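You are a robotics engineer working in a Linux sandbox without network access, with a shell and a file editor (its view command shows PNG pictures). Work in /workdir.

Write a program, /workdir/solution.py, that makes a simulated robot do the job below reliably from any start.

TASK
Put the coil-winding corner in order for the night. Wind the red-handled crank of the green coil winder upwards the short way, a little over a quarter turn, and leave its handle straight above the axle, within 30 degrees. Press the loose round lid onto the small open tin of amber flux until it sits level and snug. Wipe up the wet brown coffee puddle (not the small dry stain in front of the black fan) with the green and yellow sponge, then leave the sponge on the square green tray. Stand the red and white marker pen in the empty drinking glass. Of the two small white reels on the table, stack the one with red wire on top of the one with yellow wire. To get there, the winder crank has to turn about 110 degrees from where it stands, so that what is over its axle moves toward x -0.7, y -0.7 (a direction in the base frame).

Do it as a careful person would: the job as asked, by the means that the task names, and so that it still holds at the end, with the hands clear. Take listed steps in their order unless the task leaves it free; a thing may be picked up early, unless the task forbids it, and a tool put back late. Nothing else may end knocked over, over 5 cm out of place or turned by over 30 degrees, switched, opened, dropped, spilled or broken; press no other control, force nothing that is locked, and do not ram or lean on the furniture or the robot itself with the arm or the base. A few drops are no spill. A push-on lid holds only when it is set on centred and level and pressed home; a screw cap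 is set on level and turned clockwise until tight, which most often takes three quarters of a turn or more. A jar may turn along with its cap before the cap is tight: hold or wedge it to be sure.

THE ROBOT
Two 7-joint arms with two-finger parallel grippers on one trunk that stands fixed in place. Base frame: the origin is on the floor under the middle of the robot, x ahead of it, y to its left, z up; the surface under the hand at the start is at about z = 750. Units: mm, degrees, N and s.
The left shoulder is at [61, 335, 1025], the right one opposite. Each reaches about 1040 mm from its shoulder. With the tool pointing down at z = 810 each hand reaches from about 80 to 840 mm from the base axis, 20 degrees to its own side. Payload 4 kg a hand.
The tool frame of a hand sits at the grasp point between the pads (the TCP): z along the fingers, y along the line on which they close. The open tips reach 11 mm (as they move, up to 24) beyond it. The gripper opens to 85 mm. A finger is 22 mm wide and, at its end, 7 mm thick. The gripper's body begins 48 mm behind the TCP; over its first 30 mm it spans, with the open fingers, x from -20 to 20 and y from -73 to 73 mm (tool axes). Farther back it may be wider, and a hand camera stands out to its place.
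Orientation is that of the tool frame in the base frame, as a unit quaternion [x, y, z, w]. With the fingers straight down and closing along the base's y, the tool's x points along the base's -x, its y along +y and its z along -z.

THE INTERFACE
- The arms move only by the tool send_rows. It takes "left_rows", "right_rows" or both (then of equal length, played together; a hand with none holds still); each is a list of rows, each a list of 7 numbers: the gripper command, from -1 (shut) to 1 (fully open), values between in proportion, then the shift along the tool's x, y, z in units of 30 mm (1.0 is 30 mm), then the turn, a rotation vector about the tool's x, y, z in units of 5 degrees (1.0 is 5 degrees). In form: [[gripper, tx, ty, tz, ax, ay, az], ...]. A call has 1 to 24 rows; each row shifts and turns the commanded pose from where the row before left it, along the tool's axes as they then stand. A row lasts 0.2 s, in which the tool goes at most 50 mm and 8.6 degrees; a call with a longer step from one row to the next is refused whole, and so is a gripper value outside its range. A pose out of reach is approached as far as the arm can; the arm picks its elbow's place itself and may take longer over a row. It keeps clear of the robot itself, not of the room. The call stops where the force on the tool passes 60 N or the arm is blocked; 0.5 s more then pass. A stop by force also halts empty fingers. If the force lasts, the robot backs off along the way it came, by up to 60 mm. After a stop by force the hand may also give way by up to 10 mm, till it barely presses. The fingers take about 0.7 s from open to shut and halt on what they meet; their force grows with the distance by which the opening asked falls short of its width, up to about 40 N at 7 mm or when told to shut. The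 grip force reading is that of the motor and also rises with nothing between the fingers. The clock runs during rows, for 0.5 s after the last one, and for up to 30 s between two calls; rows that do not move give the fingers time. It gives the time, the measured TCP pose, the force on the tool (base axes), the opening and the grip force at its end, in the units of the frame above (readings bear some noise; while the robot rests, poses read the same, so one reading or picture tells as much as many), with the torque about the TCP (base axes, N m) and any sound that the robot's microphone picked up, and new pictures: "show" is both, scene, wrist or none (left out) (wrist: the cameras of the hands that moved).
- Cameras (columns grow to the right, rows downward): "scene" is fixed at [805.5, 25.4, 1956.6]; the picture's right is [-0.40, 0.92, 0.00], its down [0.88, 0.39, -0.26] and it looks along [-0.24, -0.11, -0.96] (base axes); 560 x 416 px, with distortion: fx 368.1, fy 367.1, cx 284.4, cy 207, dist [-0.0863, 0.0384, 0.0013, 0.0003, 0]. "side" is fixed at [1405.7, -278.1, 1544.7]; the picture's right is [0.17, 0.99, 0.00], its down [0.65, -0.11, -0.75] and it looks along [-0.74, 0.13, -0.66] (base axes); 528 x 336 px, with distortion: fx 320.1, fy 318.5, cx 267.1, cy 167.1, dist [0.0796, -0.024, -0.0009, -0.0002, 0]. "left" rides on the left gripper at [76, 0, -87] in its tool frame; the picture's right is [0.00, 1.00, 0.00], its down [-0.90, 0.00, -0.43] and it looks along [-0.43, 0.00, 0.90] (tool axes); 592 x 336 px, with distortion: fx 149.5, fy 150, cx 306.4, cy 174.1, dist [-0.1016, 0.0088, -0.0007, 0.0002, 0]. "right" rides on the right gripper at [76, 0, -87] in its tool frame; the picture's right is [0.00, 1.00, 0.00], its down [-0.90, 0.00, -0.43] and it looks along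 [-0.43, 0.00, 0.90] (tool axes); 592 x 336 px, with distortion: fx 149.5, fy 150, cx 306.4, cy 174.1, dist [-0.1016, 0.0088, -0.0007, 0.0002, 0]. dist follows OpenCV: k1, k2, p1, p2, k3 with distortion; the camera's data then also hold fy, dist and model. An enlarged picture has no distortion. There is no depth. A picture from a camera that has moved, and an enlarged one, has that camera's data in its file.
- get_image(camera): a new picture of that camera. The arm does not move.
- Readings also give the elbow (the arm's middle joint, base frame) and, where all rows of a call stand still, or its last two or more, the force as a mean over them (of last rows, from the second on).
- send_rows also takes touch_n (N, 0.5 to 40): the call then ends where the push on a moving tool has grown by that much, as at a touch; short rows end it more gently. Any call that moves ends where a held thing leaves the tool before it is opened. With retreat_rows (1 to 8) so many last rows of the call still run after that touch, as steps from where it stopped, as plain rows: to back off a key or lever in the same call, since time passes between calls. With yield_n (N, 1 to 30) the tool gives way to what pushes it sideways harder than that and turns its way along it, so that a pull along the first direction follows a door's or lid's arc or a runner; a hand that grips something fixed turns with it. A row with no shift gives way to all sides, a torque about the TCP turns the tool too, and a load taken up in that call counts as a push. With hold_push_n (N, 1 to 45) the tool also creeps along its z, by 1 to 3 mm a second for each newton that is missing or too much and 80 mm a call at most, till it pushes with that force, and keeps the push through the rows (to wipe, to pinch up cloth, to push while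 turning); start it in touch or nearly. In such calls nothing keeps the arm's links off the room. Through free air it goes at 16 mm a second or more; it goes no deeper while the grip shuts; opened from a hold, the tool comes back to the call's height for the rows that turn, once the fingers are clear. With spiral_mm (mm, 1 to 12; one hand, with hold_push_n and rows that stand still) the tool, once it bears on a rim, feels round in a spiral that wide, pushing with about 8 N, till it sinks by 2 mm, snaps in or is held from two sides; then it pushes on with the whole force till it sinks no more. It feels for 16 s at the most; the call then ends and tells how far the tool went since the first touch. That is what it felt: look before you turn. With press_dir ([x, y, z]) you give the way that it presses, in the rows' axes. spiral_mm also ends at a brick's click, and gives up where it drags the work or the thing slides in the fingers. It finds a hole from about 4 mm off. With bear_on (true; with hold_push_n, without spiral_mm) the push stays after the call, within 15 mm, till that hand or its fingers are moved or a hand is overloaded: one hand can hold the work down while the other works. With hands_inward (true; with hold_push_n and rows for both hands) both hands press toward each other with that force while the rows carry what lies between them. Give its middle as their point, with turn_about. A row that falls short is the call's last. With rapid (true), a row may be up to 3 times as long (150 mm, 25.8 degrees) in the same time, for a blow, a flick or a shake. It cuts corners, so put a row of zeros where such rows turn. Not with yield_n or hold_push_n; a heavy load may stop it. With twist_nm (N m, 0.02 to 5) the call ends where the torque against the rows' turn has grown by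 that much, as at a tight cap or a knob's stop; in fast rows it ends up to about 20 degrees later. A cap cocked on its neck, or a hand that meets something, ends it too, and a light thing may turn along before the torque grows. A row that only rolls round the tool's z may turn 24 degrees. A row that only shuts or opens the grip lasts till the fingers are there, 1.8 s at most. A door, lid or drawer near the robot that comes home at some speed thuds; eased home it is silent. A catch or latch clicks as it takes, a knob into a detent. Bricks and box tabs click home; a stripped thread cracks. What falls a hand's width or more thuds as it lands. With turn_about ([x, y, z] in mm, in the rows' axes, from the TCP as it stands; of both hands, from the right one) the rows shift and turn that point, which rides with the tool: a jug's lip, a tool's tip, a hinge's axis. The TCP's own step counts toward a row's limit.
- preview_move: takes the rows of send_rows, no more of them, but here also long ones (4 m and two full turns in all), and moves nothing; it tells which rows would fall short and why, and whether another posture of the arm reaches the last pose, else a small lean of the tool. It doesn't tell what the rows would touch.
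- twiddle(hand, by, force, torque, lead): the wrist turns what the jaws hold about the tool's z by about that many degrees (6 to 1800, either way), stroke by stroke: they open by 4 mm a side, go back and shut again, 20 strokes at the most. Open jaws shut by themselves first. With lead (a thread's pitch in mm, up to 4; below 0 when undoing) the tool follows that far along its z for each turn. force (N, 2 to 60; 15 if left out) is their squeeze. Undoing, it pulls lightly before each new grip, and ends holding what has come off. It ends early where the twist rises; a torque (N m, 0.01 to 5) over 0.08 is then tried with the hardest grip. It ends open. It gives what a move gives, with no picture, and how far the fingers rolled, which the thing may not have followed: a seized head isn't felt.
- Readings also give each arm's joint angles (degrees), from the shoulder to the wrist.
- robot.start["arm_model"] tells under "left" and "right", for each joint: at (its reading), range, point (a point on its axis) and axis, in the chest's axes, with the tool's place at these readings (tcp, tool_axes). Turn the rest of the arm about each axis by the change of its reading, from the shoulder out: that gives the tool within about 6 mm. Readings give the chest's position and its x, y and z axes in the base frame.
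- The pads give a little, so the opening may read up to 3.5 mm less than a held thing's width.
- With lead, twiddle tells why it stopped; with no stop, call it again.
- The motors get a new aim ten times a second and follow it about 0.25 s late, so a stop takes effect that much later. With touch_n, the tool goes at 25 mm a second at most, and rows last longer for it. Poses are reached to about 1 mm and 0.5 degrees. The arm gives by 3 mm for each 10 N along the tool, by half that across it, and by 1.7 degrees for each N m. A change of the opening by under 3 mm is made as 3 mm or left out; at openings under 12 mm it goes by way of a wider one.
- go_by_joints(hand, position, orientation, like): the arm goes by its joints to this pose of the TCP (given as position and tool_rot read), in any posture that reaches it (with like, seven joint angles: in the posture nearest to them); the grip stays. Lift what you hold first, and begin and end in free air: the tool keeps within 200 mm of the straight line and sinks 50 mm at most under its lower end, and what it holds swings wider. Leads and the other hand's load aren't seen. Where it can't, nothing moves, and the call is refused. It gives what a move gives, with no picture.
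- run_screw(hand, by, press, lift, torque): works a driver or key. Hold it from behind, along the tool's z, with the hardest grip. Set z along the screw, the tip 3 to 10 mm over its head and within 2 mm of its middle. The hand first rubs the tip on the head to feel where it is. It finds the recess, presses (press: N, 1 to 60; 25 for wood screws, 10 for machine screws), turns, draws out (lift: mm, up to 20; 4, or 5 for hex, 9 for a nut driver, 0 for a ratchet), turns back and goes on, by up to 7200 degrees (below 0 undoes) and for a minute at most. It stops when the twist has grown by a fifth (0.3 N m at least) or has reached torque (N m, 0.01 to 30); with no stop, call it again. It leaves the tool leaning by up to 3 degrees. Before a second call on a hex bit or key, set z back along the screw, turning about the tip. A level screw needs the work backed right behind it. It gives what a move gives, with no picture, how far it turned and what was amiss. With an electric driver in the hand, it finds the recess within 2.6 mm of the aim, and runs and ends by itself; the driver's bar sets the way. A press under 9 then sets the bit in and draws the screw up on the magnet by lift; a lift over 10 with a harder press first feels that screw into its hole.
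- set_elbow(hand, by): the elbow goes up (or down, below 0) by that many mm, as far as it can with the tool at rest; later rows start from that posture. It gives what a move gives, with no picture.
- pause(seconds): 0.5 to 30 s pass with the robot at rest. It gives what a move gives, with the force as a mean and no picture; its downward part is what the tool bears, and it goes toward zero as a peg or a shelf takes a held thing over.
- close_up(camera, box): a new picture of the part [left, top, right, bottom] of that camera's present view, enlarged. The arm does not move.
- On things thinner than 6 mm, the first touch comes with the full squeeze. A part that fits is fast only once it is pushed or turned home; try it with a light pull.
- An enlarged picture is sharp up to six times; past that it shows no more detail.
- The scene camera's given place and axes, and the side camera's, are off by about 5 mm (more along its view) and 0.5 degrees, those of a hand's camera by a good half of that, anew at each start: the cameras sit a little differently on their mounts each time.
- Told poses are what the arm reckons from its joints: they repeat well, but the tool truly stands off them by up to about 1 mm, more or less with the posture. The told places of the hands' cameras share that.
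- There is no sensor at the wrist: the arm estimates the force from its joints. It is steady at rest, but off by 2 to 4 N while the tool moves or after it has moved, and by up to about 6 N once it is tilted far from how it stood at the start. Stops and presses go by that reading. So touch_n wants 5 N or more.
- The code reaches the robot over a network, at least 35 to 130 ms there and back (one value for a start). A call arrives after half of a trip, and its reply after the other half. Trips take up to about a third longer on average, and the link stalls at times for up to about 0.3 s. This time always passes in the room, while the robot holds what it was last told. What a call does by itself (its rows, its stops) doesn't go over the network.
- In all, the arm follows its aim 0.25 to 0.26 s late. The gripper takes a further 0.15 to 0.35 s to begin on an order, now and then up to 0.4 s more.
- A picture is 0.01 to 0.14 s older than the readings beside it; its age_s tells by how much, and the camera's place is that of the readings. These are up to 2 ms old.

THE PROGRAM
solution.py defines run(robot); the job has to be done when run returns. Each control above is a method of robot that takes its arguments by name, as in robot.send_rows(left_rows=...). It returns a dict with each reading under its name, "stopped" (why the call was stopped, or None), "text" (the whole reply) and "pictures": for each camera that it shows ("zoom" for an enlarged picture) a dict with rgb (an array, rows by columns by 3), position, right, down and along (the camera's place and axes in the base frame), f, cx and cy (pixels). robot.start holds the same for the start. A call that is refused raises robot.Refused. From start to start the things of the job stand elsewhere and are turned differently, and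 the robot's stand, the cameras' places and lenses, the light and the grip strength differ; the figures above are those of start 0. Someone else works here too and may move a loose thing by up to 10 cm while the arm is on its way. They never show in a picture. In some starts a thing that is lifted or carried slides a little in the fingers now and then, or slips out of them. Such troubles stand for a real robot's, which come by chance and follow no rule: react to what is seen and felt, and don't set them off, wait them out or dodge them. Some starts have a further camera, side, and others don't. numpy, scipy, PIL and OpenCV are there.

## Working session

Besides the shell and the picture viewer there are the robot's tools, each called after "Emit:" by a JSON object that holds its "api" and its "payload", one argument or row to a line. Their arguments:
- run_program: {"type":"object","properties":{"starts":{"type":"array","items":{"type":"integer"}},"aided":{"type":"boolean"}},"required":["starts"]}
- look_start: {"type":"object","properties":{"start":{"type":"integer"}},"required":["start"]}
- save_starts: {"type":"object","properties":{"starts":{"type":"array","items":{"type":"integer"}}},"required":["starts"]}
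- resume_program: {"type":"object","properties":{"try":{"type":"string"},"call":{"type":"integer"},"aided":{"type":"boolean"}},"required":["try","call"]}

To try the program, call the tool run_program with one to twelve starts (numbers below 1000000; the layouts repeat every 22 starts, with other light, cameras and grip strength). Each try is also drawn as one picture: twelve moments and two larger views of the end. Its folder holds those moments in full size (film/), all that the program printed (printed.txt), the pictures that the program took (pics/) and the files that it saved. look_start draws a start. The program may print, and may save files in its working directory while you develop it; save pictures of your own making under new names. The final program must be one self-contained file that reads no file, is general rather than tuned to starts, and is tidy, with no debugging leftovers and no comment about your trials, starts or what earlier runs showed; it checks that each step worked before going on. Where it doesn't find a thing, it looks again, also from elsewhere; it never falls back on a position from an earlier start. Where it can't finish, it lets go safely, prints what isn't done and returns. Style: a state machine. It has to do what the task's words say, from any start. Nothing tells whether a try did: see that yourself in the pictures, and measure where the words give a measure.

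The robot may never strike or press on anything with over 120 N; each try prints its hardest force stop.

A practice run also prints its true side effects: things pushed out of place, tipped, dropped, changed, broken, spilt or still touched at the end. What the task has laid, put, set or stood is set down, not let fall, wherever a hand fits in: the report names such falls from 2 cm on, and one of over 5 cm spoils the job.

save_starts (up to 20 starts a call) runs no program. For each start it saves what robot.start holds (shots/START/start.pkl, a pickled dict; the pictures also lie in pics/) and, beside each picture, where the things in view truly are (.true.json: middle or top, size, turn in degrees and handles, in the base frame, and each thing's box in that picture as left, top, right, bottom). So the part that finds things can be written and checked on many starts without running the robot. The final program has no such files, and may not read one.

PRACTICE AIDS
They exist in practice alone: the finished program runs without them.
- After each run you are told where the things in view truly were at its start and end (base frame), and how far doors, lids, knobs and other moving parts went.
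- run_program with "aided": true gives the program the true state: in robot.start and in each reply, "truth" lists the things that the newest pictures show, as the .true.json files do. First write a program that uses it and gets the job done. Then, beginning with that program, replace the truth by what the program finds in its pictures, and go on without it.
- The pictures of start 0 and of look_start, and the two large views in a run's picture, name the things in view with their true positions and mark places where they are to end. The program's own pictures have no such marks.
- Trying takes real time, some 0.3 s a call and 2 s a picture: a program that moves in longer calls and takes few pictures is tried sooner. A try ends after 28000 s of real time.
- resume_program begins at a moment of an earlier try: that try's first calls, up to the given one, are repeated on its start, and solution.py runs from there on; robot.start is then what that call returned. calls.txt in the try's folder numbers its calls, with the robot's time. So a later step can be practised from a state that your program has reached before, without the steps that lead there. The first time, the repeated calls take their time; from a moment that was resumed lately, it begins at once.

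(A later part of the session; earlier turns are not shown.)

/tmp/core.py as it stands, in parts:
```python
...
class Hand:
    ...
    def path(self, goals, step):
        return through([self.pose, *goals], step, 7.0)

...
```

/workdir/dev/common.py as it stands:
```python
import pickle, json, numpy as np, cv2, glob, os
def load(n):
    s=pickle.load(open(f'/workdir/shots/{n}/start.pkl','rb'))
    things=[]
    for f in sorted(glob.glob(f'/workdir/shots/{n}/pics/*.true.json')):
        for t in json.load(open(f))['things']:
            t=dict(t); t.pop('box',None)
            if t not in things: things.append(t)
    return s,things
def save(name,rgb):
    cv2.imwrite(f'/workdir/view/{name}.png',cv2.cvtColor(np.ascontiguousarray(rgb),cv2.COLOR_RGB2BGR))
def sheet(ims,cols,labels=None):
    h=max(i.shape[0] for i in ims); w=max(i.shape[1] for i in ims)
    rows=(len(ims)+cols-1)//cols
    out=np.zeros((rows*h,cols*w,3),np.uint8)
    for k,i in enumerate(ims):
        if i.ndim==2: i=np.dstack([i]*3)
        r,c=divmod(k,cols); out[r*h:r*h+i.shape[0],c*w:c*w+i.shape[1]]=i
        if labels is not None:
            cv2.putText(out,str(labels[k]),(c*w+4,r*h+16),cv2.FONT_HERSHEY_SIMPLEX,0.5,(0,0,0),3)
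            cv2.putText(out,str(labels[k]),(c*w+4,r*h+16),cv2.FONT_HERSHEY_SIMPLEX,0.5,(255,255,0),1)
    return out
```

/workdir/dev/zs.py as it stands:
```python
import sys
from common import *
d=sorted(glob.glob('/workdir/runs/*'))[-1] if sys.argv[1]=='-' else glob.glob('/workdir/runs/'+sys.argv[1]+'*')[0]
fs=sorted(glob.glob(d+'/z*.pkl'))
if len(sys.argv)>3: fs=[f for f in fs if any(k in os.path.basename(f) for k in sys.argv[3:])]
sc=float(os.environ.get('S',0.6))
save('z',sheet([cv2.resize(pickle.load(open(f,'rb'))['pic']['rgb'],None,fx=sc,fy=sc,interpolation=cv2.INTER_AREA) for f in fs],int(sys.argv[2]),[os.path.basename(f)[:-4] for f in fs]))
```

Emit:
{"api": "run_program", "payload": {
  "starts": [30,34,38,18,21,14,15,17],
  "aided": true
}}

```text
start 30: the program ran to its end; ended at 308 s after 252 calls; force stops 0; side effects: none; picture: runs/010_start30/film.png
truly, at the start (base frame, mm): winder crank middle [561.0, 226.0, 839.0], turned to 70.0 degrees (shut 0.0, open 360.0); flux tin middle [488.0, -184.0, 761.0], turned 45.0 degrees; sponge middle [594.0, -45.0, 766.0]; pin tray middle [755.0, -230.0, 760.0], turned -134.0 degrees; marker pen middle [777.0, -408.0, 759.0], turned 120.0 degrees; rinsing glass middle [644.0, -323.0, 796.0], turned 102.0 degrees; wire reel middle [625.0, 180.0, 768.0], turned 12.0 degrees; wire reel middle [319.0, 2.0, 768.0], turned -150.0 degrees; counter reset button middle [541.0, 230.0, 876.0], slid to -0.0 (shut 0.0, open 2.0); flux tin lid middle [573.0, -205.0, 754.0], turned -45.0 degrees; copper wire spool middle [673.0, 260.0, 812.0], turned to 0.0 degrees (shut 0.0, open 360.0); alcohol dispenser middle [615.0, 432.0, 793.0], turned -45.0 degrees; fan rotor middle [768.0, 75.0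, 842.0], turned to 0.0 degrees (shut 0.0, open 360.0)
truly, at the end (base frame, mm): winder crank middle [549.0, 214.0, 862.0], turned to 182.6 degrees (shut 0.0, open 360.0); flux tin middle [488.0, -185.0, 761.0], turned 44.0 degrees; sponge middle [755.0, -231.0, 768.0]; pin tray middle [756.0, -230.0, 760.0], turned -134.0 degrees; marker pen middle [644.0, -323.0, 829.0], turned 76.0 degrees; rinsing glass middle [644.0, -323.0, 796.0], turned 102.0 degrees; wire reel middle [319.0, 4.0, 804.0], turned 52.0 degrees; wire reel middle [319.0, 2.0, 768.0], turned -150.0 degrees; counter reset button middle [541.0, 230.0, 876.0], slid to -0.0 (shut 0.0, open 2.0)
truly, parts that move: winder crank turns from 0 (shut) to 360 (open) degrees: 70 at the start, 70 to 182.6 on the way, 182.6 at the end; counter reset button slides from 0 (shut) to 2 (open) mm: -0 at the start, -0 to -0 on the way, -0 at the end; copper wire spool turns from 0 (shut) to 360 (open) degrees: 0 at the start, 0 to 26.7 on the way, 26.7 at the end; fan rotor turns from 0 (shut) to 360 (open) degrees: 0 at the start, 0 to 0 on the way, 0 at the end; soldering station power switch turns from 8 (shut) to -8 (open) degrees: 8 at the start, 8 to 8 on the way, 8 at the end; fume fan switch turns from 8 (shut) to -8 (open) degrees: 8 at the start, 8 to 8 on the way, 8 at the end; soldering station heater switch turns from 8 (shut) to -8 (open) degrees: 8 at the start, 8 to 8 on the way, 8 at the end; heat dial turns from -120 (shut) to 120 (open) degrees: -60 at the start, -60 to -60 on the way, -60 at the end
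STACK_REEL: no camera gets a view of the yellow reel

start 34: the program ran to its end; ended at 292 s after 228 calls; force stops 0; side effects: none; picture: runs/010_start34/film.png
truly, at the start (base frame, mm): winder crank middle [606.0, 363.0, 839.0], turned to 70.0 degrees (shut 0.0, open 360.0); flux tin middle [411.0, 78.0, 761.0], turned -92.0 degrees; sponge middle [456.0, 184.0, 766.0]; pin tray middle [314.0, -104.0, 760.0], turned 94.0 degrees; marker pen middle [384.0, -403.0, 759.0], turned -17.0 degrees; rinsing glass middle [404.0, -275.0, 796.0], turned -14.0 degrees; wire reel middle [617.0, 311.0, 768.0], turned 162.0 degrees; wire reel middle [303.0, 373.0, 768.0], turned -139.0 degrees; counter reset button middle [595.0, 380.0, 876.0], slid to -0.0 (shut 0.0, open 2.0); copper wire spool middle [710.0, 308.0, 812.0], turned to 0.0 degrees (shut 0.0, open 360.0); soldering station heater switch middle [603.0, -38.0, 829.0], turned to 8.0 degrees (shut 8.0, open -8.0); heat dial middle [605.0, -92.0, 834.0], turned to -60.0 degrees (shut -120.0, open 120.0); fan rotor middle [646.0, 110.0, 842.0], turned to 0.0 degrees (shut 0.0, open 360.0); flux tin lid middle [310.0, 50.0, 754.0], turned -90.0 degrees; fume fan switch middle [598.0, 110.0, 780.0], turned to 8.0 degrees (shut 8.0, open -8.0); soldering iron cord middle [511.0, -75.0, 757.0]
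truly, at the end (base frame, mm): winder crank middle [589.0, 363.0, 862.0], turned to 182.4 degrees (shut 0.0, open 360.0); flux tin middle [411.0, 78.0, 761.0], turned -92.0 degrees; sponge middle [314.0, -104.0, 768.0]; pin tray middle [314.0, -104.0, 760.0], turned 94.0 degrees; marker pen middle [403.0, -275.0, 829.0], turned -34.0 degrees; rinsing glass middle [404.0, -275.0, 796.0], turned -14.0 degrees; wire reel middle [303.0, 373.0, 804.0], turned -137.0 degrees; wire reel middle [303.0, 373.0, 768.0], turned -138.0 degrees; counter reset button middle [595.0, 380.0, 876.0], slid to -0.0 (shut 0.0, open 2.0); volts dial middle [556.0, -394.0, 805.0], turned to 0.0 degrees (shut -120.0, open 120.0); arm switch middle [535.0, -578.0, 800.0], turned to 8.0 degrees (shut 8.0, open -8.0); auto switch middle [535.0, -612.0, 800.0], turned to 8.0 degrees (shut 8.0, open -8.0); power lead middle [568.0, -501.0, 786.0]; power lead middle [570.0, -512.0, 788.0]; banana plug middle [548.0, -437.0, 770.0], turned -90.0 degrees; driver power plug middle [603.0, -576.0, 817.0], turned -90.0 degrees
truly, parts that move: winder crank turns from 0 (shut) to 360 (open) degrees: 70 at the start, 69.9 to 182.7 on the way, 182.4 at the end; counter reset button slides from 0 (shut) to 2 (open) mm: -0 at the start, -0 to -0 on the way, -0 at the end; copper wire spool turns from 0 (shut) to 360 (open) degrees: 0 at the start, 0 to 27.4 on the way, 27.4 at the end; soldering station heater switch turns from 8 (shut) to -8 (open) degrees: 8 at the start, 8 to 8 on the way, 8 at the end; heat dial turns from -120 (shut) to 120 (open) degrees: -60 at the start, -60 to -60 on the way, -60 at the end; fan rotor turns from 0 (shut) to 360 (open) degrees: 0 at the start, 0 to 0 on the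 way, 0 at the end; fume fan switch turns from 8 (shut) to -8 (open) degrees: 8 at the start, 8 to 8 on the way, 8 at the end; volts dial turns from -120 (shut) to 120 (open) degrees: 0 at the start, 0 to 0 on the way, 0 at the end

start 38: the program ran to its end; ended at 248 s after 222 calls; force stops 0; side effects: none; picture: runs/010_start38/film.png
truly, at the start (base frame, mm): winder crank middle [806.0, 163.0, 839.0], turned to 70.0 degrees (shut 0.0, open 360.0); flux tin middle [649.0, -134.0, 761.0], turned 94.0 degrees; sponge middle [656.0, -19.0, 766.0]; pin tray middle [559.0, -284.0, 760.0], turned -115.0 degrees; marker pen middle [576.0, -566.0, 759.0], turned 46.0 degrees; rinsing glass middle [529.0, -418.0, 796.0], turned -25.0 degrees; wire reel middle [828.0, 90.0, 768.0], turned 121.0 degrees; wire reel middle [847.0, 337.0, 768.0], turned -173.0 degrees; counter reset button middle [795.0, 180.0, 876.0], slid to -0.0 (shut 0.0, open 2.0); flux tin lid middle [510.0, -150.0, 754.0], turned -90.0 degrees
truly, at the end (base frame, mm): winder crank middle [792.0, 163.0, 862.0], turned to 173.2 degrees (shut 0.0, open 360.0); flux tin middle [650.0, -133.0, 761.0], turned 94.0 degrees; sponge middle [559.0, -284.0, 768.0]; pin tray middle [559.0, -284.0, 760.0], turned -115.0 degrees; marker pen middle [529.0, -416.0, 829.0], turned 70.0 degrees; rinsing glass middle [529.0, -418.0, 796.0], turned -25.0 degrees; wire reel middle [847.0, 337.0, 804.0], turned 31.0 degrees; wire reel middle [847.0, 337.0, 768.0], turned -173.0 degrees
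truly, parts that move: winder crank turns from 0 (shut) to 360 (open) degrees: 70 at the start, 70 to 177.2 on the way, 173.2 at the end; counter reset button slides from 0 (shut) to 2 (open) mm: -0 at the start, -0 to -0 on the way, -0 at the end; copper wire spool turns from 0 (shut) to 360 (open) degrees: 0 at the start, 0 to 26.2 on the way, 26.2 at the end; fan rotor turns from 0 (shut) to 360 (open) degrees: 0 at the start, 0 to 0 on the way, 0 at the end; fume fan switch turns from 8 (shut) to -8 (open) degrees: 8 at the start, 8 to 8 on the way, 8 at the end; soldering station power switch turns from 8 (shut) to -8 (open) degrees: 8 at the start, 8 to 8 on the way, 8 at the end; soldering station heater switch turns from 8 (shut) to -8 (open) degrees: 8 at the start, 8 to 8 on the way, 8 at the end; heat dial turns from -120 (shut) to 120 (open) degrees: -60 at the start, -60 to -60 on the way, -60 at the end

start 18: the program ran to its end; ended at 249 s after 237 calls; force stops 0; side effects: none; picture: runs/010_start18/film.png
truly, at the start (base frame, mm): winder crank middle [525.0, 261.0, 839.0], turned to 70.0 degrees (shut 0.0, open 360.0); flux tin middle [470.0, -120.0, 761.0], turned -91.0 degrees; sponge middle [564.0, 36.0, 766.0]; pin tray middle [671.0, -254.0, 760.0], turned 156.0 degrees; marker pen middle [771.0, -434.0, 759.0], turned 133.0 degrees; rinsing glass middle [844.0, -334.0, 796.0], turned 104.0 degrees; wire reel middle [619.0, 199.0, 768.0], turned -153.0 degrees; wire reel middle [404.0, 302.0, 768.0], turned -92.0 degrees; counter reset button middle [506.0, 265.0, 876.0], slid to -0.0 (shut 0.0, open 2.0); flux tin lid middle [537.0, -170.0, 754.0], turned -45.0 degrees; copper wire spool middle [638.0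, 296.0, 812.0], turned to 0.0 degrees (shut 0.0, open 360.0); fan rotor middle [733.0, 110.0, 842.0], turned to 0.0 degrees (shut 0.0, open 360.0); fume fan switch middle [698.0, 76.0, 780.0], turned to 8.0 degrees (shut 8.0, open -8.0); fume fan middle [725.0, 103.0, 829.0], turned -45.0 degrees; fume fan cord middle [699.0, 313.0, 762.0]
truly, at the end (base frame, mm): winder crank middle [514.0, 249.0, 862.0], turned to 181.2 degrees (shut 0.0, open 360.0); flux tin middle [470.0, -120.0, 761.0], turned -90.0 degrees; sponge middle [671.0, -254.0, 768.0]; pin tray middle [672.0, -253.0, 760.0], turned 156.0 degrees; marker pen middle [843.0, -334.0, 829.0], turned -78.0 degrees; rinsing glass middle [844.0, -334.0, 796.0], turned 104.0 degrees; wire reel middle [404.0, 302.0, 804.0], turned 133.0 degrees; wire reel middle [404.0, 302.0, 768.0], turned -91.0 degrees; counter reset button middle [506.0, 265.0, 876.0], slid to -0.0 (shut 0.0, open 2.0); alcohol dispenser middle [580.0, 467.0, 793.0], turned -45.0 degrees
truly, parts that move: winder crank turns from 0 (shut) to 360 (open) degrees: 70 at the start, 69.9 to 181.2 on the way, 181.2 at the end; counter reset button slides from 0 (shut) to 2 (open) mm: -0 at the start, -0 to -0 on the way, -0 at the end; copper wire spool turns from 0 (shut) to 360 (open) degrees: 0 at the start, 0 to 26.3 on the way, 26.3 at the end; fan rotor turns from 0 (shut) to 360 (open) degrees: 0 at the start, 0 to 0 on the way, 0 at the end; fume fan switch turns from 8 (shut) to -8 (open) degrees: 8 at the start, 8 to 8 on the way, 8 at the end; soldering station power switch turns from 8 (shut) to -8 (open) degrees: 8 at the start, 8 to 8 on the way, 8 at the end; soldering station heater switch turns from 8 (shut) to -8 (open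) degrees: 8 at the start, 8 to 8 on the way, 8 at the end; heat dial turns from -120 (shut) to 120 (open) degrees: -60 at the start, -60 to -60 on the way, -60 at the end
TAKE_PEN: the pen slipped out of the fingers

start 21: the program ran to its end; ended at 255 s after 210 calls; force stops 0; side effects: none; picture: runs/010_start21/film.png
truly, at the start (base frame, mm): winder crank middle [525.0, 261.0, 839.0], turned to 70.0 degrees (shut 0.0, open 360.0); flux tin middle [516.0, -72.0, 761.0], turned -60.0 degrees; sponge middle [568.0, 21.0, 766.0]; pin tray middle [694.0, -238.0, 760.0], turned 106.0 degrees; marker pen middle [696.0, -394.0, 759.0], turned -47.0 degrees; rinsing glass middle [907.0, -403.0, 796.0], turned 102.0 degrees; wire reel middle [568.0, 203.0, 768.0], turned -97.0 degrees; wire reel middle [385.0, 340.0, 768.0], turned -68.0 degrees; counter reset button middle [505.0, 265.0, 876.0], slid to -0.0 (shut 0.0, open 2.0); flux tin lid middle [537.0, -169.0, 754.0], turned -45.0 degrees; copper wire spool middle [638.0, 296.0, 812.0], turned to 0.0 degrees (shut 0.0, open 360.0); fan rotor middle [733.0, 111.0, 842.0], turned to 0.0 degrees (shut 0.0, open 360.0); alcohol dispenser middle [580.0, 467.0, 793.0], turned -45.0 degrees; fume fan switch middle [698.0, 76.0, 780.0], turned to 8.0 degrees (shut 8.0, open -8.0); fume fan middle [725.0, 103.0, 829.0], turned -45.0 degrees; soldering iron cord middle [768.0, -115.0, 757.0]
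truly, at the end (base frame, mm): winder crank middle [514.0, 250.0, 862.0], turned to 180.3 degrees (shut 0.0, open 360.0); flux tin middle [517.0, -72.0, 761.0], turned -60.0 degrees; sponge middle [693.0, -238.0, 768.0]; pin tray middle [694.0, -238.0, 760.0], turned 105.0 degrees; marker pen middle [906.0, -403.0, 829.0], turned 36.0 degrees; rinsing glass middle [907.0, -403.0, 796.0], turned 102.0 degrees; wire reel middle [384.0, 341.0, 804.0], turned -176.0 degrees; wire reel middle [385.0, 340.0, 768.0], turned -68.0 degrees; counter reset button middle [505.0, 265.0, 876.0], slid to -0.0 (shut 0.0, open 2.0); alcohol dispenser middle [580.0, 467.0, 793.0], turned -45.0 degrees
truly, parts that move: winder crank turns from 0 (shut) to 360 (open) degrees: 70 at the start, 70 to 180.3 on the way, 180.3 at the end; counter reset button slides from 0 (shut) to 2 (open) mm: -0 at the start, -0 to -0 on the way, -0 at the end; copper wire spool turns from 0 (shut) to 360 (open) degrees: 0 at the start, 0 to 26.4 on the way, 26.4 at the end; fan rotor turns from 0 (shut) to 360 (open) degrees: 0 at the start, 0 to 0 on the way, 0 at the end; fume fan switch turns from 8 (shut) to -8 (open) degrees: 8 at the start, 8 to 8 on the way, 8 at the end; soldering station power switch turns from 8 (shut) to -8 (open) degrees: 8 at the start, 8 to 8 on the way, 8 at the end; soldering station heater switch turns from 8 (shut) to -8 (open) degrees: 8 at the start, 8 to 8 on the way, 8 at the end; heat dial turns from -120 (shut) to 120 (open) degrees: -60 at the start, -60 to -60 on the way, -60 at the end

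start 14: the program crashed; ended at 301 s after 266 calls; force stops 0; side effects: wire reel red is still touched; picture: runs/010_start14/film.png
truly, at the start (base frame, mm): winder crank middle [561.0, 296.0, 839.0], turned to 70.0 degrees (shut 0.0, open 360.0); flux tin middle [633.0, -32.0, 761.0], turned -133.0 degrees; sponge middle [587.0, 49.0, 766.0]; pin tray middle [715.0, -182.0, 760.0], turned -48.0 degrees; marker pen middle [882.0, -397.0, 759.0], turned 178.0 degrees; rinsing glass middle [915.0, -280.0, 796.0], turned 134.0 degrees; wire reel middle [663.0, 87.0, 768.0], turned -31.0 degrees; wire reel middle [498.0, 433.0, 768.0], turned -69.0 degrees; counter reset button middle [541.0, 301.0, 876.0], slid to -0.0 (shut 0.0, open 2.0); flux tin lid middle [573.0, -134.0, 754.0], turned -45.0 degrees; copper wire spool middle [673.0, 331.0, 812.0], turned to 0.0 degrees (shut 0.0, open 360.0); fan rotor middle [768.0, 146.0, 842.0], turned to 0.0 degrees (shut 0.0, open 360.0)
truly, at the end (base frame, mm): winder crank middle [549.0, 285.0, 862.0], turned to 179.8 degrees (shut 0.0, open 360.0); flux tin middle [634.0, -32.0, 761.0], turned -133.0 degrees; sponge middle [713.0, -181.0, 768.0]; pin tray middle [714.0, -181.0, 760.0], turned -48.0 degrees; marker pen middle [915.0, -282.0, 829.0], turned -77.0 degrees; rinsing glass middle [915.0, -280.0, 796.0], turned 134.0 degrees; wire reel middle [516.0, 465.0, 864.0], turned -41.0 degrees; wire reel middle [498.0, 433.0, 768.0], turned -69.0 degrees; alcohol dispenser middle [615.0, 502.0, 793.0], turned -45.0 degrees; counter reset button middle [541.0, 301.0, 876.0], slid to -0.0 (shut 0.0, open 2.0); copper wire spool middle [673.0, 331.0, 812.0], turned to 27.2 degrees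 (shut 0.0, open 360.0); fume fan plug middle [756.0, 500.0, 795.0], turned -45.0 degrees; fume fan cord middle [734.0, 348.0, 762.0]; soldering station plug middle [821.0, 435.0, 795.0], turned -45.0 degrees; soldering station cord middle [818.0, 252.0, 761.0]; power supply plug middle [886.0, 370.0, 795.0], turned -45.0 degrees
truly, parts that move: winder crank turns from 0 (shut) to 360 (open) degrees: 70 at the start, 69.9 to 179.8 on the way, 179.8 at the end; counter reset button slides from 0 (shut) to 2 (open) mm: -0 at the start, -0 to -0 on the way, -0 at the end; copper wire spool turns from 0 (shut) to 360 (open) degrees: 0 at the start, 0 to 27.2 on the way, 27.2 at the end; fan rotor turns from 0 (shut) to 360 (open) degrees: 0 at the start, 0 to 0 on the way, 0 at the end; soldering station power switch turns from 8 (shut) to -8 (open) degrees: 8 at the start, 8 to 8 on the way, 8 at the end; fume fan switch turns from 8 (shut) to -8 (open) degrees: 8 at the start, 8 to 8 on the way, 8 at the end; soldering station heater switch turns from 8 (shut) to -8 (open) degrees: 8 at the start, 8 to 8 on the way, 8 at the end; heat dial turns from -120 (shut) to 120 (open) degrees: -60 at the start, -60 to -60 on the way, -60 at the end
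TAKE_REEL: the left hand fell short
STACK_REEL: the left hand cannot rise
RECOVER: the left hand cannot rise
Traceback (most recent call last):
  File "solution.py", line 1250, in run
    Job(robot).run()
    ~~~~~~~~~~~~~~^^
  File "solution.py", line 978, in run
    state = getattr(self, state.name.lower())()
  File "solution.py", line 1091, in take_reel
    self.inspect("red reel")
    ~~~~~~~~~~~~^^^^^^^^^^^^
  File "solution.py", line 1145, in inspect
    hand = self.go_and_see(name, self.bench.landmarks(name), hands or self.hands, attitudes)
                                 ~~~~~~~~~~~~~~~~~~~~^^^^^^
  File "solution.py", line 618, in landmarks
    points = placed(self.poses[name], KINDS[name].points)
                    ~~~~~~~~~~^^^^^^
KeyError: 'red reel'

start 15: the program ran to its end; ended at 430 s after 383 calls; force stops 0; side effects: wire reel red tipped; sponge was laid on the spill, not wiped over it; picture: runs/010_start15/film.png
truly, at the start (base frame, mm): winder crank middle [556.0, -187.0, 839.0], turned to 70.0 degrees (shut 0.0, open 360.0); flux tin middle [447.0, -476.0, 761.0], turned 8.0 degrees; sponge middle [405.0, -362.0, 766.0]; pin tray middle [325.0, -638.0, 760.0], turned 174.0 degrees; marker pen middle [369.0, -796.0, 759.0], turned 78.0 degrees; rinsing glass middle [336.0, -942.0, 796.0], turned 96.0 degrees; wire reel middle [250.0, -414.0, 768.0], turned 173.0 degrees; wire reel middle [631.0, -79.0, 768.0], turned 149.0 degrees; counter reset button middle [545.0, -170.0, 876.0], slid to -0.0 (shut 0.0, open 2.0); alcohol dispenser middle [740.0, -80.0, 793.0], turned -90.0 degrees; soldering station heater switch middle [553.0, -588.0, 829.0], turned to 8.0 degrees (shut 8.0, open -8.0); fan rotor middle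 [596.0, -440.0, 842.0], turned to 0.0 degrees (shut 0.0, open 360.0); copper wire spool middle [660.0, -242.0, 812.0], turned to 0.0 degrees (shut 0.0, open 360.0); heat dial middle [555.0, -642.0, 834.0], turned to -60.0 degrees (shut -120.0, open 120.0); soldering station power switch middle [526.0, -592.0, 786.0], turned to 8.0 degrees (shut 8.0, open -8.0); fume fan switch middle [548.0, -440.0, 780.0], turned to 8.0 degrees (shut 8.0, open -8.0)
truly, at the end (base frame, mm): winder crank middle [539.0, -187.0, 862.0], turned to 182.7 degrees (shut 0.0, open 360.0); flux tin middle [448.0, -475.0, 761.0], turned 8.0 degrees; sponge middle [326.0, -637.0, 768.0]; pin tray middle [325.0, -637.0, 760.0], turned 174.0 degrees; marker pen middle [338.0, -942.0, 829.0], turned 10.0 degrees; rinsing glass middle [336.0, -942.0, 796.0], turned 96.0 degrees; wire reel middle [410.0, -127.0, 768.0], turned -112.0 degrees; wire reel middle [631.0, -79.0, 768.0], turned 149.0 degrees; flux tin lid middle [448.0, -475.0, 772.0], turned -97.0 degrees; soldering station heater switch middle [553.0, -588.0, 829.0], turned to 8.0 degrees (shut 8.0, open -8.0); fan rotor middle [596.0, -440.0, 842.0], turned to 0.0 degrees (shut 0.0, open 360.0); heat dial middle [555.0, -642.0, 834.0], turned to -60.0 degrees (shut -120.0, open 120.0); fume fan switch middle [548.0, -440.0, 780.0], turned to 8.0 degrees (shut 8.0, open -8.0); soldering station power switch middle [526.0, -592.0, 786.0], turned to 8.0 degrees (shut 8.0, open -8.0); fume fan middle [585.0, -440.0, 829.0], turned -90.0 degrees; soldering iron cord middle [461.0, -625.0, 757.0]
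truly, parts that move: winder crank turns from 0 (shut) to 360 (open) degrees: 70 at the start, 70 to 182.7 on the way, 182.7 at the end; counter reset button slides from 0 (shut) to 2 (open) mm: -0 at the start, -0 to -0 on the way, -0 at the end; soldering station heater switch turns from 8 (shut) to -8 (open) degrees: 8 at the start, 8 to 8 on the way, 8 at the end; fan rotor turns from 0 (shut) to 360 (open) degrees: 0 at the start, 0 to 0 on the way, 0 at the end; copper wire spool turns from 0 (shut) to 360 (open) degrees: 0 at the start, 0 to 26.8 on the way, 26.8 at the end; heat dial turns from -120 (shut) to 120 (open) degrees: -60 at the start, -60 to -60 on the way, -60 at the end; soldering station power switch turns from 8 (shut) to -8 (open) degrees: 8 at the start, 8 to 8 on the way, 8 at the end; fume fan switch turns from 8 (shut) to -8 (open) degrees: 8 at the start, 8 to 8 on the way, 8 at the end
STACK_REEL: the red reel slipped out of the fingers
TAKE_REEL: the red reel is not between the fingers
TAKE_REEL: the red reel is not between the fingers
TAKE_REEL: the red reel is not between the fingers
TAKE_REEL: the red reel is not between the fingers
TAKE_REEL: the red reel is not between the fingers
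Not done: stack the reels

start 17: the program ran to its end; ended at 258 s after 217 calls; force stops 0; side effects: none; picture: runs/010_start17/film.png
truly, at the start (base frame, mm): winder crank middle [525.0, 261.0, 839.0], turned to 70.0 degrees (shut 0.0, open 360.0); flux tin middle [636.0, -127.0, 761.0], turned 106.0 degrees; sponge middle [552.0, 14.0, 766.0]; pin tray middle [662.0, -269.0, 760.0], turned 46.0 degrees; marker pen middle [799.0, -451.0, 759.0], turned -94.0 degrees; rinsing glass middle [893.0, -342.0, 796.0], turned 10.0 degrees; wire reel middle [285.0, 15.0, 768.0], turned -169.0 degrees; wire reel middle [428.0, 332.0, 768.0], turned -177.0 degrees; counter reset button middle [506.0, 265.0, 876.0], slid to -0.0 (shut 0.0, open 2.0); flux tin lid middle [537.0, -170.0, 754.0], turned -45.0 degrees; copper wire spool middle [638.0, 296.0, 812.0], turned to 0.0 degrees (shut 0.0, open 360.0); fan rotor middle [733.0, 110.0, 842.0], turned to 0.0 degrees (shut 0.0, open 360.0)
truly, at the end (base frame, mm): winder crank middle [514.0, 250.0, 862.0], turned to 178.7 degrees (shut 0.0, open 360.0); flux tin middle [637.0, -126.0, 761.0], turned 105.0 degrees; sponge middle [662.0, -270.0, 768.0]; pin tray middle [662.0, -269.0, 760.0], turned 46.0 degrees; marker pen middle [894.0, -342.0, 829.0], turned 49.0 degrees; rinsing glass middle [893.0, -342.0, 796.0], turned 10.0 degrees; wire reel middle [427.0, 333.0, 804.0], turned -138.0 degrees; wire reel middle [428.0, 332.0, 768.0], turned -177.0 degrees; counter reset button middle [506.0, 265.0, 876.0], slid to -0.0 (shut 0.0, open 2.0); alcohol dispenser middle [580.0, 467.0, 793.0], turned -45.0 degrees
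truly, parts that move: winder crank turns from 0 (shut) to 360 (open) degrees: 70 at the start, 70 to 178.7 on the way, 178.7 at the end; counter reset button slides from 0 (shut) to 2 (open) mm: -0 at the start, -0 to -0 on the way, -0 at the end; copper wire spool turns from 0 (shut) to 360 (open) degrees: 0 at the start, 0 to 25.9 on the way, 25.9 at the end; fan rotor turns from 0 (shut) to 360 (open) degrees: 0 at the start, 0 to 0 on the way, 0 at the end; fume fan switch turns from 8 (shut) to -8 (open) degrees: 8 at the start, 8 to 8 on the way, 8 at the end; soldering station power switch turns from 8 (shut) to -8 (open) degrees: 8 at the start, 8 to 8 on the way, 8 at the end; soldering station heater switch turns from 8 (shut) to -8 (open) degrees: 8 at the start, 8 to 8 on the way, 8 at the end; heat dial turns from -120 (shut) to 120 (open) degrees: -60 at the start, -60 to -60 on the way, -60 at the end
```

```bash
cd /workdir/runs; for s in 30 34 38 18 21 14 15 17; do echo "== $s"; uniq 010_start$s/log.txt | grep -E 'MOVED|!|swing|^lid|off' | grep -v "\['heard: snap'\]" | cut -c1-130 | awk '!/off/ || /tilt ([2-9]|[1-8][0-9]) / || /[0-9][0-9]\.|[3-9]\.[0-9 ]*[] ].*tilt/' | head -24; done; grep -A1 rub 010_start15/log.txt
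```

```text
== 30
  held lid off [-0.8  0.7  0.6] tilt 1 w=57.1 t=64.0
lid -5.5 True [-3.8 -1.6 17. ]
  held pen off [-0.1  0.1  1.2] tilt 90 w=20.1 t=169.4
== 34
  held lid off [ 0.2 -0.3 -0.6] tilt 1 w=57.6 t=66.3
lid -5.9 True [-0.2 -0.5  9.4]
  held sponge off [1.5 0.3 1.1] tilt None w=45.1 t=138.9
  held sponge off [-1.2 -1.8  0.6] tilt None w=45.1 t=146.7
  held pen off [0.4 0.7 0.1] tilt 1 w=16.8 t=175.4
  held pen off [ 1.7  1.7 -4.5] tilt 90 w=16.8 t=187.7
  held red reel off [-1.3  0.2  0.1] tilt 1 w=56.4 t=260.9
  held red reel off [-0.6 -0.7  0.3] tilt 1 w=55.9 t=268.5
== 38
lid -5.5 True [-0.6  1.   8. ]
  MOVED pen by [13. 61.  0.] t=152.4 hands [1137, 85]
  MOVED pen by [16. 74.  0.] t=152.4 hands [1137, 85]
  held pen off [-0.1 -0.3  1. ] tilt 1 w=20.0 t=165.6
  held pen off [ 0.  -0.6  1. ] tilt 90 w=20.0 t=173.5
== 18
lid -5.8 True [-1.7 -3.  13.3]
   ! 150.7 [] stopped in row 5 (right hand): the held thing left the tool; the commanded pose is now the
  held pen off [-0.  -2.4 -2. ] tilt 36 w=18.1 t=170.3
  held pen off [ 1.   2.5 -0.4] tilt 90 w=17.7 t=181.8
  held red reel off [-0.7  0.   0.5] tilt 1 w=57.2 t=230.3
  held red reel off [-0.6 -0.1  0.6] tilt 1 w=57.2 t=236.5
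== 21
  held lid off [ 0.8  0.6 -1.1] tilt 1 w=57.4 t=53.8
lid -6.4 True [-3.4 -2.9 12.6]
  held sponge off [0.  1.2 1.6] tilt None w=45.2 t=103.0
  held pen off [ 0.1 -0.6  0.3] tilt 2 w=16.7 t=150.8
  held pen off [ 0.2 -1.4  0.3] tilt 90 w=16.7 t=159.3
== 14
lid -4.7 True [-3.4 -0.4 10.4]
  MOVED pen by [  1. -64.  -2.] t=149.1 hands [1102, 87]
  MOVED pen by [  1. -73.  -5.] t=149.1 hands [1102, 87]
  held pen off [-0.7  1.3 -1.7] tilt 125 w=18.0 t=161.5
  held pen off [ 0.5 -0.7 -0.5] tilt 89 w=17.6 t=170.9
== 15
lid -8.2 False [-0.3  0.8  7.6]
  held pen off [1.6 1.3 0.1] tilt 90 w=20.0 t=123.2
  held red reel off [-0.7 -0.1  0.6] tilt 1 w=56.8 t=168.7
   ! 172.8 ['heard: thud'] stopped in row 13 (left hand): the held thing left the tool; the commanded pose is now the
== 17
  held lid off [ 0.8 -0.1  0.5] tilt 1 w=56.8 t=59.0
lid -5.1 True [-4.5 -0.9 13.1]
  held pen off [ 0.8  1.1 -0.1] tilt 1 w=16.8 t=157.4
  held pen off [1.3 1.6 0.4] tilt 90 w=16.8 t=165.3
```

```bash
cd /workdir/dev; cat > js.py <<'EOF'
import sys
from common import *
from scipy.spatial.transform import Rotation as Ro
for f in sorted(glob.glob(f'/workdir/runs/{sys.argv[1]}*/z*.pkl')):
    if 'wide' in f or not any(k in os.path.basename(f) for k in sys.argv[2:]): continue
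    z=pickle.load(open(f,'rb')); c=z['cam']; st=z['state']
    if c not in('left','right'): continue
    R=Ro.from_quat(st[c+'_tool_rot']).as_matrix()
    print(' ',os.path.basename(f)[:-4],c[0],st['t'],np.round(st[c+'_position']).astype(int),np.round(R[:,2],2),np.round(st[c+'_joint angles']).astype(int),np.round(st[c+'_elbow']).astype(int),[(t['centre'],t['tilt']) for t in z['truth'] if t['name']=='flux tin lid' and 'lid' in f])
EOF
python3 js.py 010_start14 reel survey | tail -14; echo; python3 js.py 010_start15 lid tin reel | head -16; tail -32 ../runs/010_start14/calls.txt | cut -c1-60 | tr '\n' ';'
```

```text
  z002_survey l 7.8 [ 330  470 1151] [ 0.  0. -1.] [-25  -2   3  89   0  93 147] [  48  330 1445] []
  z003_survey r 7.8 [ 330 -470 1151] [ 0.  0. -1.] [-23  -2   5  89   0  93  43] [  48 -331 1445] []
  z062_yellowreel l 200.0 [498 434 877] [ 0.  0. -1.] [125 -46 115 102  47  64 -87] [ 246  567 1319] []
  z064_redreel r 209.1 [648  62 870] [ 0.17  0.29 -0.94] [  34   51   10   64  -23   51 -136] [ 336 -153 1289] []
  z065_survey l 242.1 [ 329  470 1150] [ 0.  0. -1.] [ 86 -37  60  90  33 107  70] [  49  578 1364] []
  z066_survey r 242.1 [ 331 -470 1150] [-0.    0.01 -1.  ] [   9   -2   35   90    1   93 -139] [  46 -339 1445] []
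  z075_yellowreel l 246.0 [499 433 877] [ 0. -0. -1.] [121 -62  94 102  63  81  80] [ 262  638 1228] []
  z077_redreel r 254.5 [648  59 870] [ 0.17  0.3  -0.94] [  33   51    9   64  -23   50 -136] [ 336 -156 1291] []
  z079_redreel l 276.6 [667 101 867] [-0.06 -0.16 -0.99] [174 -70 108  51  54  86  69] [ 453  361 1172] []
  z081_redreel l 279.0 [665  92 817] [-0.05 -0.16 -0.99] [173 -73 110  56  56  79  67] [ 460  364 1152] []
  z082_redreel_held l 285.1 [662  85 840] [-0.06 -0.16 -0.99] [174 -72 109  54  55  82  67] [ 458  355 1160] []
  z083_survey l 296.3 [ 331  470 1150] [ 0.   -0.01 -1.  ] [ 86 -37  61  90  33 107  70] [  51  581 1363] []
  z084_survey r 296.3 [ 332 -470 1150] [ 0.   -0.01 -1.  ] [  11   -3   36   90    2   92 -139] [  44 -340 1445] []
  z093_yellowreel l 301.2 [515 464 876] [-0.  0. -1.] [121 -64  94  97  65  84  85] [ 262  647 1214] []

  z018_lid r 41.9 [ 270 -511  861] [-0.1   0.1  -0.99] [-43  19  -2 125   0  44  -4] [ 156 -428 1423] [([260.0, -500.0, 754.0], 0)]
  z020_lid r 43.6 [ 266 -505  809] [-0.1   0.1  -0.99] [-44  26  -3 130   2  32  -6] [ 191 -463 1402] [([260.0, -500.0, 754.0], 0)]
  z021_lid_held r 50.2 [ 262 -502  832] [-0.1   0.1  -0.99] [-44  22  -3 130   1  36  -5] [ 171 -444 1414] [([259.0, -500.0, 815.0], 0)]
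  z023_tin r 52.5 [ 433 -457  865] [-0.09  0.11 -0.99] [-24  30  -3 105  -3  53 -28] [ 248 -420 1391] []
  z024_lid_held r 53.8 [ 449 -478  834] [-0.08  0.11 -0.99] [-27  35  -4 102  -2  50 -28] [ 272 -442 1370] [([446.0, -476.0, 816.0], 0)]
  z026_tin r 53.8 [ 449 -478  834] [-0.08  0.11 -0.99] [-27  35  -4 102  -2  50 -28] [ 272 -442 1370] []
  z028_lid r 67.0 [ 448 -475  863] [-0.    0.01 -1.  ] [-21  28   0 108  -1  44 -38] [ 241 -405 1397] [([448.0, -475.0, 772.0], 0)]
  z056_yellowreel l 150.3 [631 -78 876] [-0.  0. -1.] [ 34  68  -8  23   7  90 113] [ 385  117 1187] []
  z058_redreel l 155.8 [ 264 -388  871] [-0.17 -0.3  -0.94] [ 65  62 -10  40  -8  66  54] [ 223   -3 1224] []
  z060_redreel l 160.5 [ 264 -389  864] [-0.17 -0.3  -0.94] [ 65  62 -10  41  -8  65  54] [ 223   -4 1222] []
  z062_redreel l 162.3 [ 256 -404  816] [-0.18 -0.29 -0.94] [ 66  68 -10  38  -8  63  54] [ 223  -22 1186] []
  z063_redreel_held l 168.7 [ 250 -416  840] [-0.18 -0.29 -0.94] [ 67  69 -10  31  -7  69  52] [ 216  -29 1179] []
  z074_yellowreel r 185.0 [632 -79 876] [-0.  0. -1.] [ 14  53 -22  58  18  72 -64] [ 386 -252 1279] []
  z076_redreel r 191.0 [ 276 -429  929] [-0.3   0.17 -0.94] [-46  17 -25 116   5  68 -11] [ 139 -422 1428] []
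  z079_redreel l 213.6 [ 260 -386  922] [-0.12 -0.33 -0.94] [ 63  58 -20  42   4  66  37] [ 227   18 1252] []
  z082_redreel l 215.4 [ 255 -404  875] [-0.12 -0.32 -0.94] [ 64  62 -19  40   5  64  38] [ 226   -3 1221] []
235 287.1 s preview_move;236 287.2 s preview_move;237 289.1 s send_rows;238 289.6 s preview_move;239 289.7 s preview_move;240 289.7 s preview_move;241 289.8 s preview_move;242 289.9 s preview_move;243 290.0 s preview_move;244 290.1 s preview_move;245 290.2 s preview_move;246 290.3 s preview_move;247 290.4 s preview_move;248 290.5 s preview_move;249 290.6 s preview_move;250 291.4 s send_rows;251 291.4 s preview_move;252 295.6 s send_rows;253 296.3 s send_rows;254 296.4 s get_image;255 296.5 s get_image;256 296.6 s close_up;257 296.6 s close_up;258 296.7 s close_up;259 296.8 s close_up;260 296.8 s close_up;261 296.9 s close_up;262 297.0 s close_up;263 297.5 s preview_move;264 301.2 s send_rows;265 301.2 s close_up;266 301.3 s close_up;
```

View /workdir/runs/010_start14/film.png

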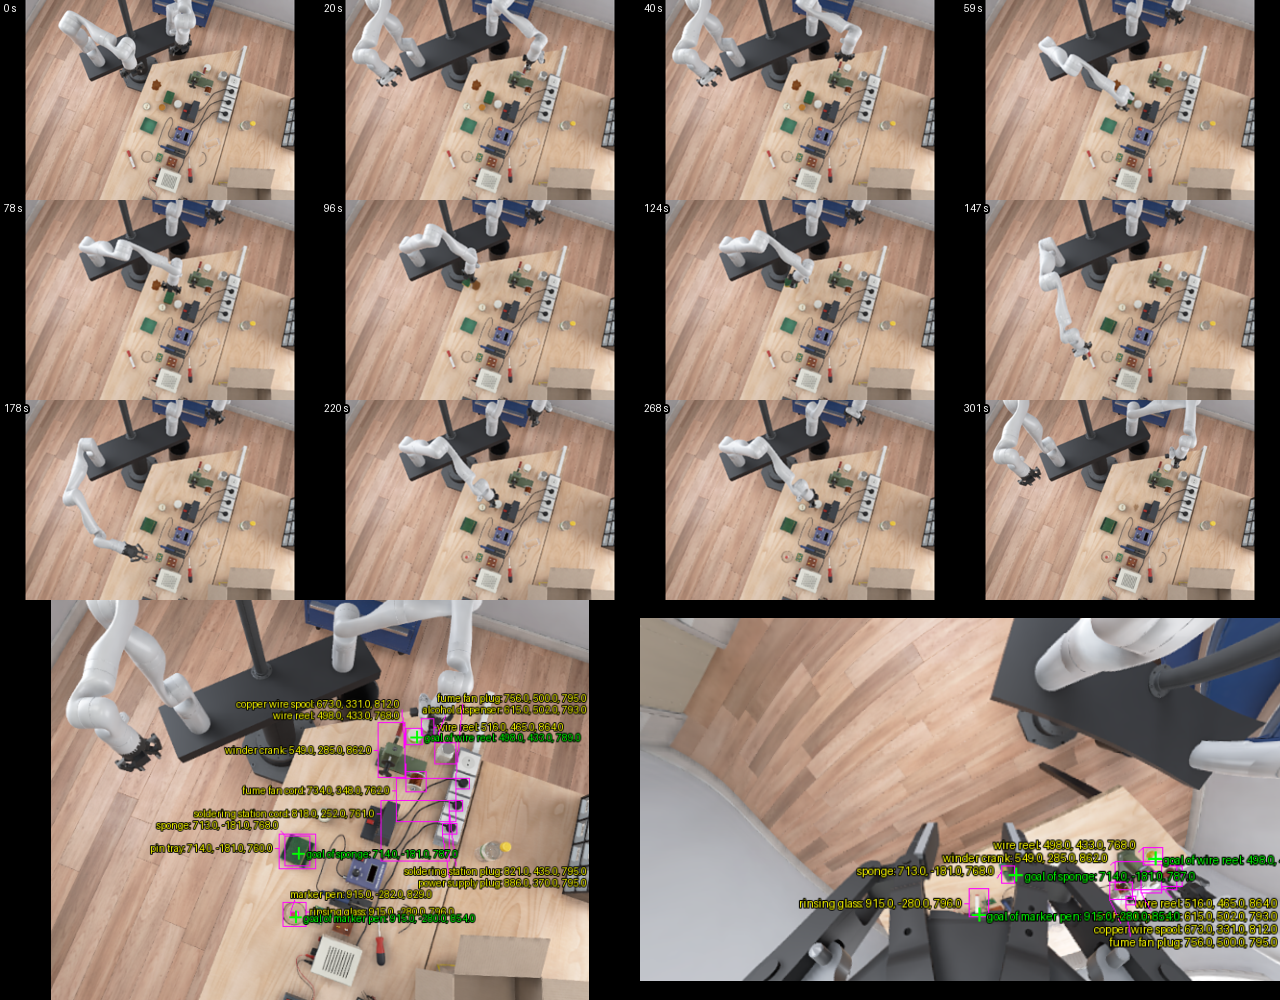

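```bash
cd /workdir/dev; python3 - <<'EOF'
from common import *
for f in sorted(glob.glob('/workdir/runs/010_start15/z0[67]*.pkl')):
    z=pickle.load(open(f,'rb')); 
    r=[t for t in z['truth'] if t['name']=='wire reel' and t['centre'][0]<600]
    if r: print(os.path.basename(f),z['state']['t'],r[0])
for n in (9,13): print(load(n)[0]['left_joint angles'],load(n)[0]['right_joint angles'])
EOF
S=0.6 python3 zs.py 010_start15 3 z063 z073 z028
```

```text
z060_redreel.pkl 160.5 {'name': 'wire reel', 'centre': [250.0, -414.0, 768.0], 'size': [58.0, 58.0, 36.0], 'yaw': 173.0, 'tilt': 0, 'foot_top_z': [750.0, 786.0]}
z061_redreel_wide.pkl 162.3 {'name': 'wire reel', 'centre': [250.0, -414.0, 768.0], 'size': [58.0, 58.0, 36.0], 'yaw': 173.0, 'tilt': 0, 'foot_top_z': [750.0, 786.0]}
z062_redreel.pkl 162.3 {'name': 'wire reel', 'centre': [250.0, -414.0, 768.0], 'size': [58.0, 58.0, 36.0], 'yaw': 173.0, 'tilt': 0, 'foot_top_z': [750.0, 786.0]}
z063_redreel_held.pkl 168.7 {'name': 'wire reel', 'centre': [251.0, -414.0, 827.0], 'size': [58.0, 58.0, 36.0], 'yaw': 173.0, 'tilt': 1, 'foot_top_z': [808.0, 846.0]}
z064_survey.pkl 178.0 {'name': 'wire reel', 'centre': [410.0, -127.0, 768.0], 'size': [58.0, 58.0, 36.0], 'yaw': -112.0, 'tilt': 180, 'foot_top_z': [750.0, 786.0]}
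z065_survey.pkl 178.0 {'name': 'wire reel', 'centre': [410.0, -127.0, 768.0], 'size': [58.0, 58.0, 36.0], 'yaw': -112.0, 'tilt': 180, 'foot_top_z': [750.0, 786.0]}
z066_survey.pkl 178.0 {'name': 'wire reel', 'centre': [410.0, -127.0, 768.0], 'size': [58.0, 58.0, 36.0], 'yaw': -112.0, 'tilt': 180, 'foot_top_z': [750.0, 786.0]}
z067_survey.pkl 178.0 {'name': 'wire reel', 'centre': [410.0, -127.0, 768.0], 'size': [58.0, 58.0, 36.0], 'yaw': -112.0, 'tilt': 180, 'foot_top_z': [750.0, 786.0]}
z068_survey.pkl 178.0 {'name': 'wire reel', 'centre': [410.0, -127.0, 768.0], 'size': [58.0, 58.0, 36.0], 'yaw': -112.0, 'tilt': 180, 'foot_top_z': [750.0, 786.0]}
z069_survey.pkl 178.0 {'name': 'wire reel', 'centre': [410.0, -127.0, 768.0], 'size': [58.0, 58.0, 36.0], 'yaw': -112.0, 'tilt': 180, 'foot_top_z': [750.0, 786.0]}
z070_survey.pkl 178.0 {'name': 'wire reel', 'centre': [410.0, -127.0, 768.0], 'size': [58.0, 58.0, 36.0], 'yaw': -112.0, 'tilt': 180, 'foot_top_z': [750.0, 786.0]}
z071_survey.pkl 178.0 {'name': 'wire reel', 'centre': [410.0, -127.0, 768.0], 'size': [58.0, 58.0, 36.0], 'yaw': -112.0, 'tilt': 180, 'foot_top_z': [750.0, 786.0]}
z072_survey.pkl 178.0 {'name': 'wire reel', 'centre': [410.0, -127.0, 768.0], 'size': [58.0, 58.0, 36.0], 'yaw': -112.0, 'tilt': 180, 'foot_top_z': [750.0, 786.0]}
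z073_yellowreel_wide.pkl 185.0 {'name': 'wire reel', 'centre': [410.0, -127.0, 768.0], 'size': [58.0, 58.0, 36.0], 'yaw': -112.0, 'tilt': 180, 'foot_top_z': [750.0, 786.0]}
z074_yellowreel.pkl 185.0 {'name': 'wire reel', 'centre': [410.0, -127.0, 768.0], 'size': [58.0, 58.0, 36.0], 'yaw': -112.0, 'tilt': 180, 'foot_top_z': [750.0, 786.0]}
z075_redreel_wide.pkl 191.0 {'name': 'wire reel', 'centre': [410.0, -127.0, 768.0], 'size': [58.0, 58.0, 36.0], 'yaw': -112.0, 'tilt': 180, 'foot_top_z': [750.0, 786.0]}
z076_redreel.pkl 191.0 {'name': 'wire reel', 'centre': [410.0, -127.0, 768.0], 'size': [58.0, 58.0, 36.0], 'yaw': -112.0, 'tilt': 180, 'foot_top_z': [750.0, 786.0]}
z077_redreel_wide.pkl 191.0 {'name': 'wire reel', 'centre': [410.0, -127.0, 768.0], 'size': [58.0, 58.0, 36.0], 'yaw': -112.0, 'tilt': 180, 'foot_top_z': [750.0, 786.0]}
z078_redreel_wide.pkl 213.6 {'name': 'wire reel', 'centre': [410.0, -127.0, 768.0], 'size': [58.0, 58.0, 36.0], 'yaw': -112.0, 'tilt': 180, 'foot_top_z': [750.0, 786.0]}
z079_redreel.pkl 213.6 {'name': 'wire reel', 'centre': [410.0, -127.0, 768.0], 'size': [58.0, 58.0, 36.0], 'yaw': -112.0, 'tilt': 180, 'foot_top_z': [750.0, 786.0]}
[16.5, 19.6, -20.2, 70.1, 6.6, 91.4, 144.6] [128.2, -24.2, 83.6, 88.1, 24.1, 94.3, 136.7]
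[127.4, -29.5, 74.6, 87.3, 29.2, 99.8, 130.7] [11.2, 21.2, -27.7, 79.1, 9.7, 82.0, 141.5]
```

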